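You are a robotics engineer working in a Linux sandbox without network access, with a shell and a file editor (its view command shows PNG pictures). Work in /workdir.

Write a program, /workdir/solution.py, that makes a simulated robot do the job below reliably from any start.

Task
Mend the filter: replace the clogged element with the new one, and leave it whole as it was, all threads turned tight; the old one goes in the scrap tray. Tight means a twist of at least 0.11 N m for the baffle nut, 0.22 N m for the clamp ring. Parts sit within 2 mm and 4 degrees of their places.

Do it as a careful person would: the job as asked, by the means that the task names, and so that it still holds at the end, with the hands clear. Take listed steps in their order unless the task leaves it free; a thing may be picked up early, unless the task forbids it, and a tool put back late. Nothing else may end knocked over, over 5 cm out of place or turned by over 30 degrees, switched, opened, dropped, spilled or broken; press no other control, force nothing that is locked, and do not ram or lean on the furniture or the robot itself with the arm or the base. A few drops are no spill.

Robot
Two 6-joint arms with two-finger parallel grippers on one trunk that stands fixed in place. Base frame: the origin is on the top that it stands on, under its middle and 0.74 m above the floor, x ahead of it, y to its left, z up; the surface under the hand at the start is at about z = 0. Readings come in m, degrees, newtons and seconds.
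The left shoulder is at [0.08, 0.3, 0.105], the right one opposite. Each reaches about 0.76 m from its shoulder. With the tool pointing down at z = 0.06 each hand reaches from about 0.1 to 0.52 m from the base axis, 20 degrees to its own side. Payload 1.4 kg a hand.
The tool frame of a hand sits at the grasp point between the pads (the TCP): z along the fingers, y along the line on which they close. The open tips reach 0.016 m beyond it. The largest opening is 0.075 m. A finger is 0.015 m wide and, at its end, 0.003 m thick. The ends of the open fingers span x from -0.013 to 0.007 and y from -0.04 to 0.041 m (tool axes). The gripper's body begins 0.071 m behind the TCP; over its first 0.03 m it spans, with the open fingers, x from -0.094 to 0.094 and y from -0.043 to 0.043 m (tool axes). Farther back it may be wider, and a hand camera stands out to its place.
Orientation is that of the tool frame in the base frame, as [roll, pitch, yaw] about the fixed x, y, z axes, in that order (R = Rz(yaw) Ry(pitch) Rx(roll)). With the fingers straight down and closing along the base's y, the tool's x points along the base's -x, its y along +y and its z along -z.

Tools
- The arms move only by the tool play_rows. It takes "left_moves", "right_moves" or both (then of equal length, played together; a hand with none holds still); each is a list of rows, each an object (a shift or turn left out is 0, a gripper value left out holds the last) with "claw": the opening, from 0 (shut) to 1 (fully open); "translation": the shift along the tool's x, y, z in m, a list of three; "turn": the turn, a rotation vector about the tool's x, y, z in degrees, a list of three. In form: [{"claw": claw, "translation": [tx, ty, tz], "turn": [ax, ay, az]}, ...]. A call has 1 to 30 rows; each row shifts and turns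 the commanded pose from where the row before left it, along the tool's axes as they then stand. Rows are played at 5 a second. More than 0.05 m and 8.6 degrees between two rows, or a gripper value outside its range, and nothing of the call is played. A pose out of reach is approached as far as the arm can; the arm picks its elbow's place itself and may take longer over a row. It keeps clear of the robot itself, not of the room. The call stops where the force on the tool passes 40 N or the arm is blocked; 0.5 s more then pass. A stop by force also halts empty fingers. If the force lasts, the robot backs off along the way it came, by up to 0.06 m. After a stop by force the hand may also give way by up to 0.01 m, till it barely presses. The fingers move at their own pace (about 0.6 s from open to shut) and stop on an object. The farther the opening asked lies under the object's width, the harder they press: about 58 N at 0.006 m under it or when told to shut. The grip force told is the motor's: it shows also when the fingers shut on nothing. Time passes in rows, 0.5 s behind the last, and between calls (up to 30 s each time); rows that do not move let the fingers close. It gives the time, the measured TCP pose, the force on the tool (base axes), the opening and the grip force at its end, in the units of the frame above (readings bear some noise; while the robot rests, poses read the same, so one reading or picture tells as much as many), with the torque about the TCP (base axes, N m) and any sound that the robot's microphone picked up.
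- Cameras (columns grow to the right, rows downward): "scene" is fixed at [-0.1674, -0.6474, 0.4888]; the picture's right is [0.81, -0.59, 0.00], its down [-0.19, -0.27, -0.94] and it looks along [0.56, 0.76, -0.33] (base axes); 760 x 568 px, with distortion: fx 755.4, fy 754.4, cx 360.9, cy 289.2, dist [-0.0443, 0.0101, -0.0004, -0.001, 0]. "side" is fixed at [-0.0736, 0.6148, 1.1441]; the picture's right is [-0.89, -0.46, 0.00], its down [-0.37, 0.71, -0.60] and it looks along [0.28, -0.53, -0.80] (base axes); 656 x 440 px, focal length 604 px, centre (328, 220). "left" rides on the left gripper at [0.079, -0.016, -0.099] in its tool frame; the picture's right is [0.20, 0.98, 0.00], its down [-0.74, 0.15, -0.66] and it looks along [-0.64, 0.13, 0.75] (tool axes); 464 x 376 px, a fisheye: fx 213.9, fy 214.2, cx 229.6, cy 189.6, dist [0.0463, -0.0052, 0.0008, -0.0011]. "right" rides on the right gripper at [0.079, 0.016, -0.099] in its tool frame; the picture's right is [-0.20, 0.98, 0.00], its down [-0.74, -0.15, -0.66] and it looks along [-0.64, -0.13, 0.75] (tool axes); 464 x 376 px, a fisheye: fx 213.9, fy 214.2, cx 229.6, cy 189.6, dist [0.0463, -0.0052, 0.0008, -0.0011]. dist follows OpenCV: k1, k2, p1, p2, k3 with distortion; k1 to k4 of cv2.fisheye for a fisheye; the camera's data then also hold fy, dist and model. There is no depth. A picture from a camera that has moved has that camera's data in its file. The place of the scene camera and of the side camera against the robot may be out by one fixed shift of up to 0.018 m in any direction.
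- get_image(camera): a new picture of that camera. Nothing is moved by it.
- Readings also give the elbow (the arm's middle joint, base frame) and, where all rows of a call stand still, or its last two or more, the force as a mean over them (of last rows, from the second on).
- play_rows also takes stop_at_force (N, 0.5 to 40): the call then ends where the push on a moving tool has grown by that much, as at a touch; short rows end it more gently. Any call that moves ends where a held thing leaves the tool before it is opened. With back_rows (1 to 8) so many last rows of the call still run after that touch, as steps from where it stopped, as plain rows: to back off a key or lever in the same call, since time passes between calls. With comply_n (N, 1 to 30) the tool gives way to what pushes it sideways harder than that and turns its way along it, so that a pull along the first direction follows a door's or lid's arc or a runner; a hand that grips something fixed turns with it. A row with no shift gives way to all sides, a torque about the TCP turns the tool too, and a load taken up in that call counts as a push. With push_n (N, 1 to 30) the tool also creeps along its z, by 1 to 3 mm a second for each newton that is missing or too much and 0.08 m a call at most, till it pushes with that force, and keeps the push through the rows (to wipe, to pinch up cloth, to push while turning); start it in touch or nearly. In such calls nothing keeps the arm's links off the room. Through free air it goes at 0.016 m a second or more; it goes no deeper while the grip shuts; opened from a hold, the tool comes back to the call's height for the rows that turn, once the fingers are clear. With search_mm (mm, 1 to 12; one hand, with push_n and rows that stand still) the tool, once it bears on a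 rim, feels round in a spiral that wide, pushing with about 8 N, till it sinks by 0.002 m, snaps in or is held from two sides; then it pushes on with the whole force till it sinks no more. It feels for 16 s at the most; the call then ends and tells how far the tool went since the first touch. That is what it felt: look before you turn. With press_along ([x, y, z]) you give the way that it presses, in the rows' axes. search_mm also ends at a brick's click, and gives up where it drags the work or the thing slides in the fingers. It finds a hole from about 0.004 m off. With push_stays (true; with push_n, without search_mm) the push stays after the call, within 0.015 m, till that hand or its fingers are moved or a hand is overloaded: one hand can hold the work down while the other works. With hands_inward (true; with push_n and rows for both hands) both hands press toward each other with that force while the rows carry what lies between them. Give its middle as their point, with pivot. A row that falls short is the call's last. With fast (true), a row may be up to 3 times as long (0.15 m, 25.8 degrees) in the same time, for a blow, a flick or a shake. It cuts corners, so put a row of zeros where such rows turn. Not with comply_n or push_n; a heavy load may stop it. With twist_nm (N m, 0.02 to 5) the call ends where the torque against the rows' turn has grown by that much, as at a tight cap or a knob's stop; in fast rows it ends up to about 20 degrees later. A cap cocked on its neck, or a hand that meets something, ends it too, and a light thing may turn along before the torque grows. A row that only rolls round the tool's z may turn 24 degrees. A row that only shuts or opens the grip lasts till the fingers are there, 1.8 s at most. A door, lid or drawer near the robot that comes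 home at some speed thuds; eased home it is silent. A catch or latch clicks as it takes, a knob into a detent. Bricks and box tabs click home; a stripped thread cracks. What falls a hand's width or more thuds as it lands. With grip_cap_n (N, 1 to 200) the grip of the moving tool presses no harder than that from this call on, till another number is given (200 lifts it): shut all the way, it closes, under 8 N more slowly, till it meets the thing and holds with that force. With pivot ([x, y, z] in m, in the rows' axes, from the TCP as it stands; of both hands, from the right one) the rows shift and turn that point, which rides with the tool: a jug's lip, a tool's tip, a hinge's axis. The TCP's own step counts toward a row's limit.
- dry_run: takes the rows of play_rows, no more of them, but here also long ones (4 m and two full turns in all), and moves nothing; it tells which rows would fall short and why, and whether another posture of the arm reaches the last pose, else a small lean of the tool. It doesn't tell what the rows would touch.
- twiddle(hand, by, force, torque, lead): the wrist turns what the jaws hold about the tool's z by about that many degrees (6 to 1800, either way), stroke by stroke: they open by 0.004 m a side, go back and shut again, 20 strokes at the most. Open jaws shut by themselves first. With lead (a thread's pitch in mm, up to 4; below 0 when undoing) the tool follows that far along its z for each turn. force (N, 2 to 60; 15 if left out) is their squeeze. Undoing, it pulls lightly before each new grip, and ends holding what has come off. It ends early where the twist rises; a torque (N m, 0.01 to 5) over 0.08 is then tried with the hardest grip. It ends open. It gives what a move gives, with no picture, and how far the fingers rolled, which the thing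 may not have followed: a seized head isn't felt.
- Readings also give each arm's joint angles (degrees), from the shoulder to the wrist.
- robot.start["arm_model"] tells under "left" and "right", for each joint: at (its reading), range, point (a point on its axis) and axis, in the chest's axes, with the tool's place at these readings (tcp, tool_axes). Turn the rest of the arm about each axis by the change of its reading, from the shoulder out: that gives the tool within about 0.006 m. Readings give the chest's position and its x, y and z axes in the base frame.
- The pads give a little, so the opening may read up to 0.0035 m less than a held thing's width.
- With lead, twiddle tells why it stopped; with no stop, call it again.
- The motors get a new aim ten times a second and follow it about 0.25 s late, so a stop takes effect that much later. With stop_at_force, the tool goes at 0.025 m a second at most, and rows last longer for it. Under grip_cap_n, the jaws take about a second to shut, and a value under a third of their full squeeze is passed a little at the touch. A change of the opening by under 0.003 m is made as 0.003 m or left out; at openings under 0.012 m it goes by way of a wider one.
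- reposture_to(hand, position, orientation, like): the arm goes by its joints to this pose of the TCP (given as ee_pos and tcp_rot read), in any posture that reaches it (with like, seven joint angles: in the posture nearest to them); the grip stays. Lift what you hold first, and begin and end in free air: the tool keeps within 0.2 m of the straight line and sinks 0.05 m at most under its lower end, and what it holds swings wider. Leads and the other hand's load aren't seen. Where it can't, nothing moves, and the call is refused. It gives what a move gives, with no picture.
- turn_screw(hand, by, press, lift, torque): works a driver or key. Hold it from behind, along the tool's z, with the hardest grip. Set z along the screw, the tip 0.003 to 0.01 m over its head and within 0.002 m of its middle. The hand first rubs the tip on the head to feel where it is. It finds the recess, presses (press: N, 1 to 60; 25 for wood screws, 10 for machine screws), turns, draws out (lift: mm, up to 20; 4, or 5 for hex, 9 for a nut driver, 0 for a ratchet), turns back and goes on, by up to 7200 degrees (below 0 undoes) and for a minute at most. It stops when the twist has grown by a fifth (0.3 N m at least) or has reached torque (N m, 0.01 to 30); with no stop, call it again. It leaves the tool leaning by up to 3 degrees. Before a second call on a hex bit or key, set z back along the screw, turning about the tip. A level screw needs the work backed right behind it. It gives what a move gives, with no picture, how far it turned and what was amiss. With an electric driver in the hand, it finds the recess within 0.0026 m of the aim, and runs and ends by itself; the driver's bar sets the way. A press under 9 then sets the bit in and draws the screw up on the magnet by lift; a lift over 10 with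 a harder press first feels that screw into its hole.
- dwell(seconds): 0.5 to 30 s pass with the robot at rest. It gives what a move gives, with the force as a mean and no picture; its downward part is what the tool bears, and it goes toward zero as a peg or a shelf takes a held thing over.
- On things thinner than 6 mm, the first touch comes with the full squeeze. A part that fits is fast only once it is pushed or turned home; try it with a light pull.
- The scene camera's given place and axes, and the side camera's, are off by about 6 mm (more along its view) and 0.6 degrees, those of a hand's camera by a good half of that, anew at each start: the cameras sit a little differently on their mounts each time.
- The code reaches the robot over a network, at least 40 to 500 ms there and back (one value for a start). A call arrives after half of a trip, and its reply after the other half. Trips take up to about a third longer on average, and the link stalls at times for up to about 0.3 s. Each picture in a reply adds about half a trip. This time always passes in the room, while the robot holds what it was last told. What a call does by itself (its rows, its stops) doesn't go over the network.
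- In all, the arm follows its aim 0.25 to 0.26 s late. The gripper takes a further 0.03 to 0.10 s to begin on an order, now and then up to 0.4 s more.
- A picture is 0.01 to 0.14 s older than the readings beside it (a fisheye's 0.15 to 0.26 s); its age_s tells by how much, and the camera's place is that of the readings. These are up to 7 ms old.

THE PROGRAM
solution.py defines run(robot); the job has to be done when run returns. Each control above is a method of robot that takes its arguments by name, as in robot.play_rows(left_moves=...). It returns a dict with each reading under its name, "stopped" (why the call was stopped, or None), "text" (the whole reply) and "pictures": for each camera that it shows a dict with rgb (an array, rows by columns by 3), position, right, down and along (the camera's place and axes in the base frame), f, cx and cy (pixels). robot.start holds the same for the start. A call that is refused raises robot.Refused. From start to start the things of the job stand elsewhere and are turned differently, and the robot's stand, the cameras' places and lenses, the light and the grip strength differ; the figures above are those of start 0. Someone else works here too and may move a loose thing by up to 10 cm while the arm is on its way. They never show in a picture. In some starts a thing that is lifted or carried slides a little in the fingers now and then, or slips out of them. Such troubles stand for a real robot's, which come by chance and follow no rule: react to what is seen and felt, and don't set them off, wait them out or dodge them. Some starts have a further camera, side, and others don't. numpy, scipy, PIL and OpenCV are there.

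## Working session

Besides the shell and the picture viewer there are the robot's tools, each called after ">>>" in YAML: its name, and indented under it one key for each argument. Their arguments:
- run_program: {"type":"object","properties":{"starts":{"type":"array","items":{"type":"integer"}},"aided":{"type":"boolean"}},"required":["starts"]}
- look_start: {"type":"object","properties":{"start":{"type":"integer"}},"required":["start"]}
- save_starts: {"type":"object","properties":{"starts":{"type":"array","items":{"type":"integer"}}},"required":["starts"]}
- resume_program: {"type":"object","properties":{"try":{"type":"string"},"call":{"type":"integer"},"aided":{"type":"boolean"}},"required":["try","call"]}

Start 0 reads:
time_s: 0.0
left_ee_pos: [0.3975, 0.2932, 0.1059]
left_tcp_rot: [-179.1, -0.6, -179.7]
left_contact_force: [0.5, 0.3, -0.2]
left_torque: [0.01, 0.0, -0.04]
left_opening: 0.075
left_finger_force: 0.0
left_joint angles: [0.6, 25.1, 0.0, 78.4, 77.1, 89.1, 0.9]
left_elbow: [0.1919, 0.299, 0.3439]
right_ee_pos: [0.3981, -0.2929, 0.1207]
right_tcp_rot: [179.1, -1.2, 179.5]
right_contact_force: [0.5, -0.7, 0.0]
right_torque: [-0.02, 0.02, 0.0]
right_opening: 0.075
right_finger_force: 0.0
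right_joint angles: [0.6, 26.0, 0.0, 73.8, 81.4, 89.0, 1.1]
right_elbow: [0.196, -0.2989, 0.3419]
chest position: [0.0001, 0.0, 0.105]
chest axes: [[1.0, 0.0, 0.0], [0.0, 1.0, 0.0], [0.0, 0.0, 1.0]]
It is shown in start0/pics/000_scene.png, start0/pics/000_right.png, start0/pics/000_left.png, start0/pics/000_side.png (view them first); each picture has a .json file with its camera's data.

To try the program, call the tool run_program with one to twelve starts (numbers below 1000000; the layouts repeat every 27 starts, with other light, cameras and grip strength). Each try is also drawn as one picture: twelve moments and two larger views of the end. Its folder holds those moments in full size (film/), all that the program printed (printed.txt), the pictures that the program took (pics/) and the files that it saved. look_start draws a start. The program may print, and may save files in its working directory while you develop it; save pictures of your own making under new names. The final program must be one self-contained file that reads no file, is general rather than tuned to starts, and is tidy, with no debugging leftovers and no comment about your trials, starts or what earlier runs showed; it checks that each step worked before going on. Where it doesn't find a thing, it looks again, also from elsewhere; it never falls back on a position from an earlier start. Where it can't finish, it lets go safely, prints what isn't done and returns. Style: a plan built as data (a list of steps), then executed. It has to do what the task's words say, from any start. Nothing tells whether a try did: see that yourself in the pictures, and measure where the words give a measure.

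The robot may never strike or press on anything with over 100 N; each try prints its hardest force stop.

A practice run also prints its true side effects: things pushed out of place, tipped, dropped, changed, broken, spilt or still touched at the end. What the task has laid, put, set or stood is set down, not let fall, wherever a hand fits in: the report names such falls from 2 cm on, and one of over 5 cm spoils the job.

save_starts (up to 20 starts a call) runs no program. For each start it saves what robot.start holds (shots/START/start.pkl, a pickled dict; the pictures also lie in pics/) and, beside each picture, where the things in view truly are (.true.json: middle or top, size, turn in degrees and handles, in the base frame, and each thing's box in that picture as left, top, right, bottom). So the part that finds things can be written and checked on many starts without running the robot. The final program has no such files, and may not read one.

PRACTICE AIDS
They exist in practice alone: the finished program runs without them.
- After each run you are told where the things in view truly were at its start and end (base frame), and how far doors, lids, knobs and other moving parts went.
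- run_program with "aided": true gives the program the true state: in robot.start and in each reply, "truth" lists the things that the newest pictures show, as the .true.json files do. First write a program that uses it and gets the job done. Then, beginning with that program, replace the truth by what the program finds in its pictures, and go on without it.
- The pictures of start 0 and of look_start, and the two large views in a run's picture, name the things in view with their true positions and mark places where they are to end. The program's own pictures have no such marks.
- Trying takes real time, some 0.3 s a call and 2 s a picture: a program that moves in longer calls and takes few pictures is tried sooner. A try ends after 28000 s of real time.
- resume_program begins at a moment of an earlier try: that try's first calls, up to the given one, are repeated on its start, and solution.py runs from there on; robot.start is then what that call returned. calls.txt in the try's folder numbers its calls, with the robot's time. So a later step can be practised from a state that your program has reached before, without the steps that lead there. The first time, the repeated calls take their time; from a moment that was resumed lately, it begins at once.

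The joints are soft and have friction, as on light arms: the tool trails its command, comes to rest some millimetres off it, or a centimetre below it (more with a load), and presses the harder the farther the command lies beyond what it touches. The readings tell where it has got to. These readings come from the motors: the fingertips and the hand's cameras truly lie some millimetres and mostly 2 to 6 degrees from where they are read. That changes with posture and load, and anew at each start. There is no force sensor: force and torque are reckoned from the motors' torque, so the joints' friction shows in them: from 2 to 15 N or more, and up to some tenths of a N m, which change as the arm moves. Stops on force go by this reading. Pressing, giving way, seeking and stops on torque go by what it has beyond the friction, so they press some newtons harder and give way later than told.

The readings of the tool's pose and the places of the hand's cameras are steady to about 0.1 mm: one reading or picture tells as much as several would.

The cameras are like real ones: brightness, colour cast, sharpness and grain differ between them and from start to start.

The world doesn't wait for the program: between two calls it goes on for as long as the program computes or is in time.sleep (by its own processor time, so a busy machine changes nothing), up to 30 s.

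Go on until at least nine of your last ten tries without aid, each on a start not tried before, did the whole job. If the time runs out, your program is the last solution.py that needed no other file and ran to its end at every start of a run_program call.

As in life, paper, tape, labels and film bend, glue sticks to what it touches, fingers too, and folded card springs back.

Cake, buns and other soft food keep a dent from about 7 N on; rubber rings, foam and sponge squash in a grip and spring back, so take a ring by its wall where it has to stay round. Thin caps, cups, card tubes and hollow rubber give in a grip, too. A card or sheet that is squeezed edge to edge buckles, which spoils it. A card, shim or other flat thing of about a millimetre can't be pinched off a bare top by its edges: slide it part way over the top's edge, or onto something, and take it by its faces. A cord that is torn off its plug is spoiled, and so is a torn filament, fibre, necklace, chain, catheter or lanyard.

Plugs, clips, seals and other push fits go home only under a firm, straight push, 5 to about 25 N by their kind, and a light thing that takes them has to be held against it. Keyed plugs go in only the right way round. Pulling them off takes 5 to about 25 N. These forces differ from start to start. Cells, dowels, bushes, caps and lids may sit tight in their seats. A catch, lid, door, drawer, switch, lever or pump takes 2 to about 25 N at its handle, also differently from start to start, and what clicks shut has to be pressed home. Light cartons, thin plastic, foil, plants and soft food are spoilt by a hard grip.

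```bash
cd /workdir; ls -laR . | head -50; cat start0/pics/*.json; nproc; free -g; python3 -V
```

```text
.:
total 16
drwxr-xr-x  4 agent agent 4096 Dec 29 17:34 .
drwxr-xr-x 22 root  root  4096 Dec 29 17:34 ..
drwxr-xr-x  2 agent agent 4096 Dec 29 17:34 pics
drwxr-xr-x  3 agent agent 4096 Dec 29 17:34 start0

./pics:
total 8
drwxr-xr-x 2 agent agent 4096 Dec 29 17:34 .
drwxr-xr-x 4 agent agent 4096 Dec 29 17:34 ..

./start0:
total 12
drwxr-xr-x 3 agent agent 4096 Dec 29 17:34 .
drwxr-xr-x 4 agent agent 4096 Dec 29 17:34 ..
drwxr-xr-x 2 agent agent 4096 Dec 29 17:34 pics

./start0/pics:
total 1604
drwxr-xr-x 2 agent agent   4096 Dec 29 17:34 .
drwxr-xr-x 3 agent agent   4096 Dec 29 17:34 ..
-rw-r--r-- 1 agent agent    275 Jan  1  1970 000_left.json
-rw-r--r-- 1 agent agent 205095 Jan  1  1970 000_left.png
-rw-r--r-- 1 agent agent    275 Jan  1  1970 000_right.json
-rw-r--r-- 1 agent agent 250918 Jan  1  1970 000_right.png
-rw-r--r-- 1 agent agent    277 Jan  1  1970 000_scene.json
-rw-r--r-- 1 agent agent 634931 Jan  1  1970 000_scene.png
-rw-r--r-- 1 agent agent    197 Jan  1  1970 000_side.json
-rw-r--r-- 1 agent agent 512160 Jan  1  1970 000_side.png
{"position": [0.3202, 0.2778, 0.2059], "right": [-0.2084, 0.9779, -0.015], "down": [0.7435, 0.1685, 0.6472], "along": [0.6354, 0.1237, -0.7622], "f": 213.9, "cx": 229.6, "cy": 189.6, "fy": 214.2, "dist": [0.0463, -0.0052, 0.0008, -0.0011], "model": "fisheye", "age_s": 0.232}{"position": [0.3214, -0.2781, 0.2225], "right": [0.2124, 0.9771, 0.0106], "down": [0.7502, -0.17, 0.6389], "along": [0.6261, -0.1277, -0.7692], "f": 213.9, "cx": 229.6, "cy": 189.6, "fy": 214.2, "dist": [0.0463, -0.0052, 0.0008, -0.0011], "model": "fisheye", "age_s": 0.227}{"position": [-0.1674, -0.6474, 0.4888], "right": [0.8082, -0.5888, 0.0], "down":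 [-0.194, -0.2662, -0.9442], "along": [0.556, 0.7631, -0.3294], "f": 755.4, "cx": 360.9, "cy": 289.2, "fy": 754.4, "dist": [-0.0443, 0.0101, -0.0004, -0.001, 0], "model": "radial", "age_s": 0.027}{"position": [-0.0736, 0.6148, 1.1441], "right": [-0.8863, -0.4631, 0.0], "down": [-0.37, 0.708, -0.6015], "along": [0.2786, -0.5331, -0.7989], "f": 604.4, "cx": 328.0, "cy": 220.0, "age_s": 0.018}2
               total        used        free      shared  buff/cache   available
Mem:               3           0           3           0           0           3
Swap:              0           0           0
Python 3.13.15
```

View /workdir/start0/pics/000_scene.png

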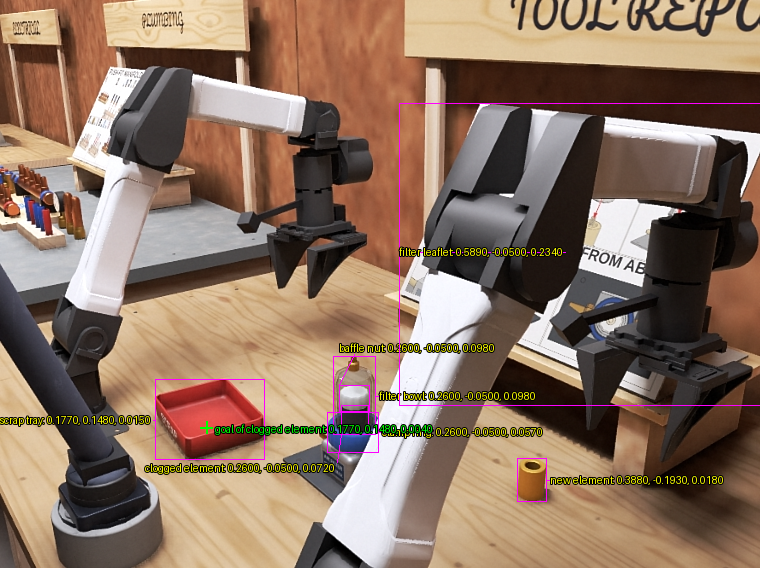

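View /workdir/start0/pics/000_right.png

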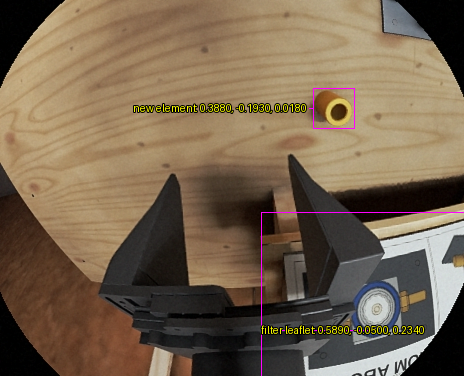

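View /workdir/start0/pics/000_left.png

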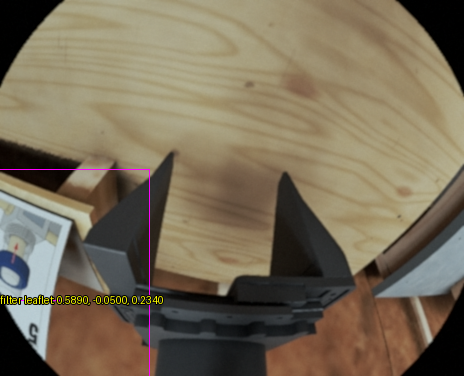

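View /workdir/start0/pics/000_side.png

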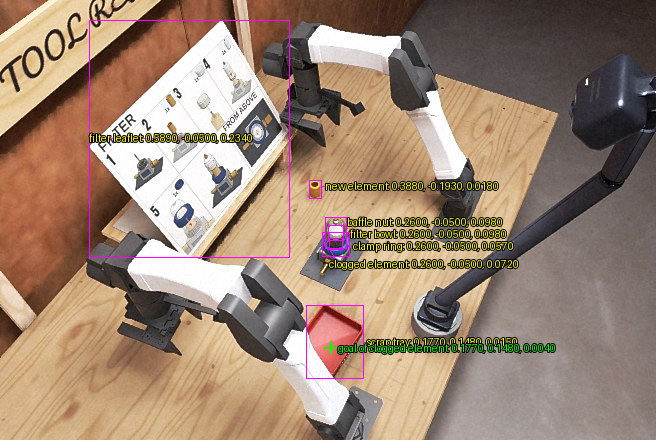

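>>> save_starts:
  starts: [0,1,2,3,4,5,6,7,8,9,10,11,12,13,14,15,16,17,18,19]

```text
shots/0: start.pkl, pics/000_scene.true.json, pics/000_right.true.json, pics/000_left.true.json, pics/000_side.true.json
shots/1: start.pkl, pics/000_scene.true.json, pics/000_right.true.json, pics/000_left.true.json, pics/000_side.true.json
shots/2: start.pkl, pics/000_scene.true.json, pics/000_right.true.json, pics/000_left.true.json, pics/000_side.true.json
shots/3: start.pkl, pics/000_scene.true.json, pics/000_right.true.json, pics/000_left.true.json, pics/000_side.true.json
shots/4: start.pkl, pics/000_scene.true.json, pics/000_right.true.json, pics/000_left.true.json, pics/000_side.true.json
shots/5: start.pkl, pics/000_scene.true.json, pics/000_right.true.json, pics/000_left.true.json, pics/000_side.true.json
shots/6: start.pkl, pics/000_scene.true.json, pics/000_right.true.json, pics/000_left.true.json, pics/000_side.true.json
shots/7: start.pkl, pics/000_scene.true.json, pics/000_right.true.json, pics/000_left.true.json, pics/000_side.true.json
shots/8: start.pkl, pics/000_scene.true.json, pics/000_right.true.json, pics/000_left.true.json, pics/000_side.true.json
shots/9: start.pkl, pics/000_scene.true.json, pics/000_right.true.json, pics/000_left.true.json, pics/000_side.true.json
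shots/10: start.pkl, pics/000_scene.true.json, pics/000_right.true.json, pics/000_left.true.json, pics/000_side.true.json
shots/11: start.pkl, pics/000_scene.true.json, pics/000_right.true.json, pics/000_left.true.json, pics/000_side.true.json
shots/12: start.pkl, pics/000_scene.true.json, pics/000_right.true.json, pics/000_left.true.json, pics/000_side.true.json
shots/13: start.pkl, pics/000_scene.true.json, pics/000_right.true.json, pics/000_left.true.json, pics/000_side.true.json
shots/14: start.pkl, pics/000_scene.true.json, pics/000_right.true.json, pics/000_left.true.json, pics/000_side.true.json
shots/15: start.pkl, pics/000_scene.true.json, pics/000_right.true.json, pics/000_left.true.json, pics/000_side.true.json
shots/16: start.pkl, pics/000_scene.true.json, pics/000_right.true.json, pics/000_left.true.json, pics/000_side.true.json
shots/17: start.pkl, pics/000_scene.true.json, pics/000_right.true.json, pics/000_left.true.json, pics/000_side.true.json
shots/18: start.pkl, pics/000_scene.true.json, pics/000_right.true.json, pics/000_left.true.json, pics/000_side.true.json
shots/19: start.pkl, pics/000_scene.true.json, pics/000_right.true.json, pics/000_left.true.json, pics/000_side.true.json
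```

>>> save_starts:
  starts: [20,21,22,23,24,25,26,27,28,29,30,31,32,33,34,35,36,37,38,39]

```text
shots/20: start.pkl, pics/000_scene.true.json, pics/000_right.true.json, pics/000_left.true.json, pics/000_side.true.json
shots/21: start.pkl, pics/000_scene.true.json, pics/000_right.true.json, pics/000_left.true.json, pics/000_side.true.json
shots/22: start.pkl, pics/000_scene.true.json, pics/000_right.true.json, pics/000_left.true.json, pics/000_side.true.json
shots/23: start.pkl, pics/000_scene.true.json, pics/000_right.true.json, pics/000_left.true.json, pics/000_side.true.json
shots/24: start.pkl, pics/000_scene.true.json, pics/000_right.true.json, pics/000_left.true.json, pics/000_side.true.json
shots/25: start.pkl, pics/000_scene.true.json, pics/000_right.true.json, pics/000_left.true.json, pics/000_side.true.json
shots/26: start.pkl, pics/000_scene.true.json, pics/000_right.true.json, pics/000_left.true.json, pics/000_side.true.json
shots/27: start.pkl, pics/000_scene.true.json, pics/000_right.true.json, pics/000_left.true.json, pics/000_side.true.json
shots/28: start.pkl, pics/000_scene.true.json, pics/000_right.true.json, pics/000_left.true.json, pics/000_side.true.json
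shots/29: start.pkl, pics/000_scene.true.json, pics/000_right.true.json, pics/000_left.true.json, pics/000_side.true.json
shots/30: start.pkl, pics/000_scene.true.json, pics/000_right.true.json, pics/000_left.true.json, pics/000_side.true.json
shots/31: start.pkl, pics/000_scene.true.json, pics/000_right.true.json, pics/000_left.true.json, pics/000_side.true.json
shots/32: start.pkl, pics/000_scene.true.json, pics/000_right.true.json, pics/000_left.true.json, pics/000_side.true.json
shots/33: start.pkl, pics/000_scene.true.json, pics/000_right.true.json, pics/000_left.true.json, pics/000_side.true.json
shots/34: start.pkl, pics/000_scene.true.json, pics/000_right.true.json, pics/000_left.true.json, pics/000_side.true.json
shots/35: start.pkl, pics/000_scene.true.json, pics/000_right.true.json, pics/000_left.true.json, pics/000_side.true.json
shots/36: start.pkl, pics/000_scene.true.json, pics/000_right.true.json, pics/000_left.true.json, pics/000_side.true.json
shots/37: start.pkl, pics/000_scene.true.json, pics/000_right.true.json, pics/000_left.true.json, pics/000_side.true.json
shots/38: start.pkl, pics/000_scene.true.json, pics/000_right.true.json, pics/000_left.true.json, pics/000_side.true.json
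shots/39: start.pkl, pics/000_scene.true.json, pics/000_right.true.json, pics/000_left.true.json, pics/000_side.true.json
```

```bash
cd /workdir; ls shots/0 shots/0/pics; cat shots/0/pics/000_scene.true.json; echo; python3 -c "
import pickle,pprint
d=pickle.load(open('shots/0/start.pkl','rb'))
for k,v in d.items():
    if k=='pictures':
        for c,p in v.items(): print(c,{a:(b if a!='rgb' else b.shape) for a,b in p.items()})
    else: print(k,':',v)
"; pip list 2>/dev/null
```

```text
shots/0:
pics
start.pkl

shots/0/pics:
000_left.json
000_left.png
000_left.true.json
000_right.json
000_right.png
000_right.true.json
000_scene.json
000_scene.png
000_scene.true.json
000_side.json
000_side.png
000_side.true.json
{"time_s": 0.0, "things": [{"name": "new element", "centre": [0.388, -0.193, 0.018], "size": [0.028, 0.028, 0.036], "yaw": 177.0, "tilt": 0, "foot_top_z": [0.0, 0.036], "box": [517, 458, 546, 501]}, {"name": "filter bowl", "centre": [0.26, -0.05, 0.098], "size": [0.05, 0.05, 0.094], "yaw": -90.0, "tilt": 0, "foot_top_z": [0.051, 0.145], "box": [333, 356, 375, 434]}, {"name": "baffle nut", "centre": [0.26, -0.05, 0.098], "size": [0.032, 0.032, 0.015], "yaw": -90.0, "tilt": 0, "foot_top_z": [0.09, 0.105], "box": [339, 385, 369, 411]}, {"name": "clamp ring", "centre": [0.26, -0.05, 0.057], "size": [0.059, 0.059, 0.02], "yaw": -90.0, "tilt": 0, "foot_top_z": [0.047, 0.067], "box": [327, 412, 378, 452]}, {"name": "clogged element", "centre": [0.26, -0.05, 0.072], "size": [0.028, 0.028, 0.036], "yaw": -90.0, "tilt": 0, "foot_top_z": [0.054, 0.09], "box": [341, 405, 368, 434]}, {"name": "scrap", "top": [0.177, 0.148, 0.004], "size": [0.124, 0.094], "yaw": -95.0}, {"name": "scrap tray", "centre": [0.177, 0.148, 0.015], "size": [0.13, 0.1, 0.03], "yaw": -95.0, "tilt":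 0, "foot_top_z": [0.0, 0.03], "box": [155, 379, 264, 459]}, {"name": "filter leaflet", "centre": [0.589, -0.05, 0.234], "size": [0.42, 0.193, 0.265], "yaw": -90.0, "tilt": 0, "foot_top_z": [0.101, 0.366], "box": [399, 103, 763, 405]}]}
stopped : None
text : time_s: 0.0
left_ee_pos: [0.3975, 0.2932, 0.1059]
left_tcp_rot: [-179.1, -0.6, -179.7]
left_contact_force: [0.5, 0.3, -0.2]
left_torque: [0.01, 0.0, -0.04]
left_opening: 0.075
left_finger_force: 0.0
left_joint angles: [0.6, 25.1, 0.0, 78.4, 77.1, 89.1, 0.9]
left_elbow: [0.1919, 0.299, 0.3439]
right_ee_pos: [0.3981, -0.2929, 0.1207]
right_tcp_rot: [179.1, -1.2, 179.5]
right_contact_force: [0.5, -0.7, 0.0]
right_torque: [-0.02, 0.02, 0.0]
right_opening: 0.075
right_finger_force: 0.0
right_joint angles: [0.6, 26.0, 0.0, 73.8, 81.4, 89.0, 1.1]
right_elbow: [0.196, -0.2989, 0.3419]
chest position: [0.0001, 0.0, 0.105]
chest axes: [[1.0, 0.0, 0.0], [0.0, 1.0, 0.0], [0.0, 0.0, 1.0]]
time_s : 0.0
left_ee_pos : [0.3975, 0.2932, 0.1059]
left_tcp_rot : [-179.1, -0.6, -179.7]
left_contact_force : [0.5, 0.3, -0.2]
left_torque : [0.01, 0.0, -0.04]
left_opening : 0.075
left_finger_force : 0.0
left_joint angles : [0.6, 25.1, 0.0, 78.4, 77.1, 89.1, 0.9]
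left_elbow : [0.1919, 0.299, 0.3439]
right_ee_pos : [0.3981, -0.2929, 0.1207]
right_tcp_rot : [179.1, -1.2, 179.5]
right_contact_force : [0.5, -0.7, 0.0]
right_torque : [-0.02, 0.02, 0.0]
right_opening : 0.075
right_finger_force : 0.0
right_joint angles : [0.6, 26.0, 0.0, 73.8, 81.4, 89.0, 1.1]
right_elbow : [0.196, -0.2989, 0.3419]
chest position : [0.0001, 0.0, 0.105]
chest axes : [[1.0, 0.0, 0.0], [0.0, 1.0, 0.0], [0.0, 0.0, 1.0]]
scene {'position': array([-0.1674, -0.6474,  0.4888]), 'right': array([ 0.8082, -0.5888,  0.    ]), 'down': array([-0.194 , -0.2662, -0.9442]), 'along': array([ 0.556 ,  0.7631, -0.3294]), 'f': 755.4, 'cx': 360.9, 'cy': 289.2, 'fy': 754.4, 'dist': array([-0.0443,  0.0101, -0.0004, -0.001 ,  0.    ]), 'model': 'radial', 'age_s': 0.027, 'rgb': (568, 760, 3)}
right {'position': array([ 0.3214, -0.2781,  0.2225]), 'right': array([0.2124, 0.9771, 0.0106]), 'down': array([ 0.7502, -0.17  ,  0.6389]), 'along': array([ 0.6261, -0.1277, -0.7692]), 'f': 213.9, 'cx': 229.6, 'cy': 189.6, 'fy': 214.2, 'dist': array([ 0.0463, -0.0052,  0.0008, -0.0011]), 'model': 'fisheye', 'age_s': 0.227, 'rgb': (376, 464, 3)}
left {'position': array([0.3202, 0.2778, 0.2059]), 'right': array([-0.2084,  0.9779, -0.015 ]), 'down': array([0.7435, 0.1685, 0.6472]), 'along': array([ 0.6354,  0.1237, -0.7622]), 'f': 213.9, 'cx': 229.6, 'cy': 189.6, 'fy': 214.2, 'dist': array([ 0.0463, -0.0052,  0.0008, -0.0011]), 'model': 'fisheye', 'age_s': 0.232, 'rgb': (376, 464, 3)}
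side {'position': array([-0.0736,  0.6148,  1.1441]), 'right': array([-0.8863, -0.4631,  0.    ]), 'down': array([-0.37  ,  0.708 , -0.6015]), 'along': array([ 0.2786, -0.5331, -0.7989]), 'f': 604.4, 'cx': 328.0, 'cy': 220.0, 'age_s': 0.018, 'rgb': (440, 656, 3)}
arm_model : {'left': {'at': [0.61, 25.05, 0.01, 78.38, 77.1, 89.06, 0.92], 'range': [[-148.0, 173.0], [-88.0, 118.0], [0.0, 0.0], [2.0, 175.0], [-88.0, 88.0], [2.0, 178.0], [-118.0, 118.0]], 'point': [[0.06, 0.3, -0.0409], [0.08, 0.2998, 0.0], [0.08, 0.2998, 0.0], [0.1918, 0.2986, 0.2392], [0.444, 0.2959, 0.2406], [0.4828, 0.2955, 0.1663], [0.443, 0.2953, 0.1313]], 'axis': [[0.0, 0.0, -1.0], [0.0106, 0.9999, 0.0], [0.0, 0.0, 0.0], [0.0106, 0.9999, 0.0], [0.0106, 0.9999, 0.0], [0.9999, -0.0106, -0.0094], [0.0096, 0.0163, 0.9998]], 'slides': [False, False, False, False, False, False, False], 'tcp': [0.3977, 0.293, 0.0008], 'tool_axes': [[-0.9999, -0.0055, 0.0097], [-0.0056, 0.9999, -0.0162], [-0.0096, -0.0163, -0.9998]]}, 'right': {'at': [0.58, 25.98, 0.0, 73.8, 81.43, 89.05, 1.13], 'range': [[-148.0, 173.0], [-88.0, 118.0], [0.0, 0.0], [2.0, 175.0], [-88.0, 88.0], [2.0, 178.0], [-118.0, 118.0]], 'point': [[0.06, -0.3, -0.0409], [0.08, -0.2998, 0.0], [0.08, -0.2998, 0.0], [0.1956, -0.2986, 0.2374], [0.4473, -0.296, 0.2548], [0.4852, -0.2957, 0.18], [0.4449, -0.2955, 0.1456]], 'axis': [[0.0, 0.0, 1.0], [-0.0102, 0.9999, 0.0], [0.0, 0.0, 0.0], [-0.0102, 0.9999, 0.0], [-0.0102, 0.9999, 0.0], [-0.9997, -0.0102, 0.0212], [-0.0213, 0.0164, -0.9996]], 'slides': [False, False, False, False, False, False, False], 'tcp': [0.3982, -0.2929, 0.0156], 'tool_axes': [[-0.9997, 0.0095, 0.0215], [0.0099, 0.9998, 0.0162], [-0.0213, 0.0164, -0.9996]]}}
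```

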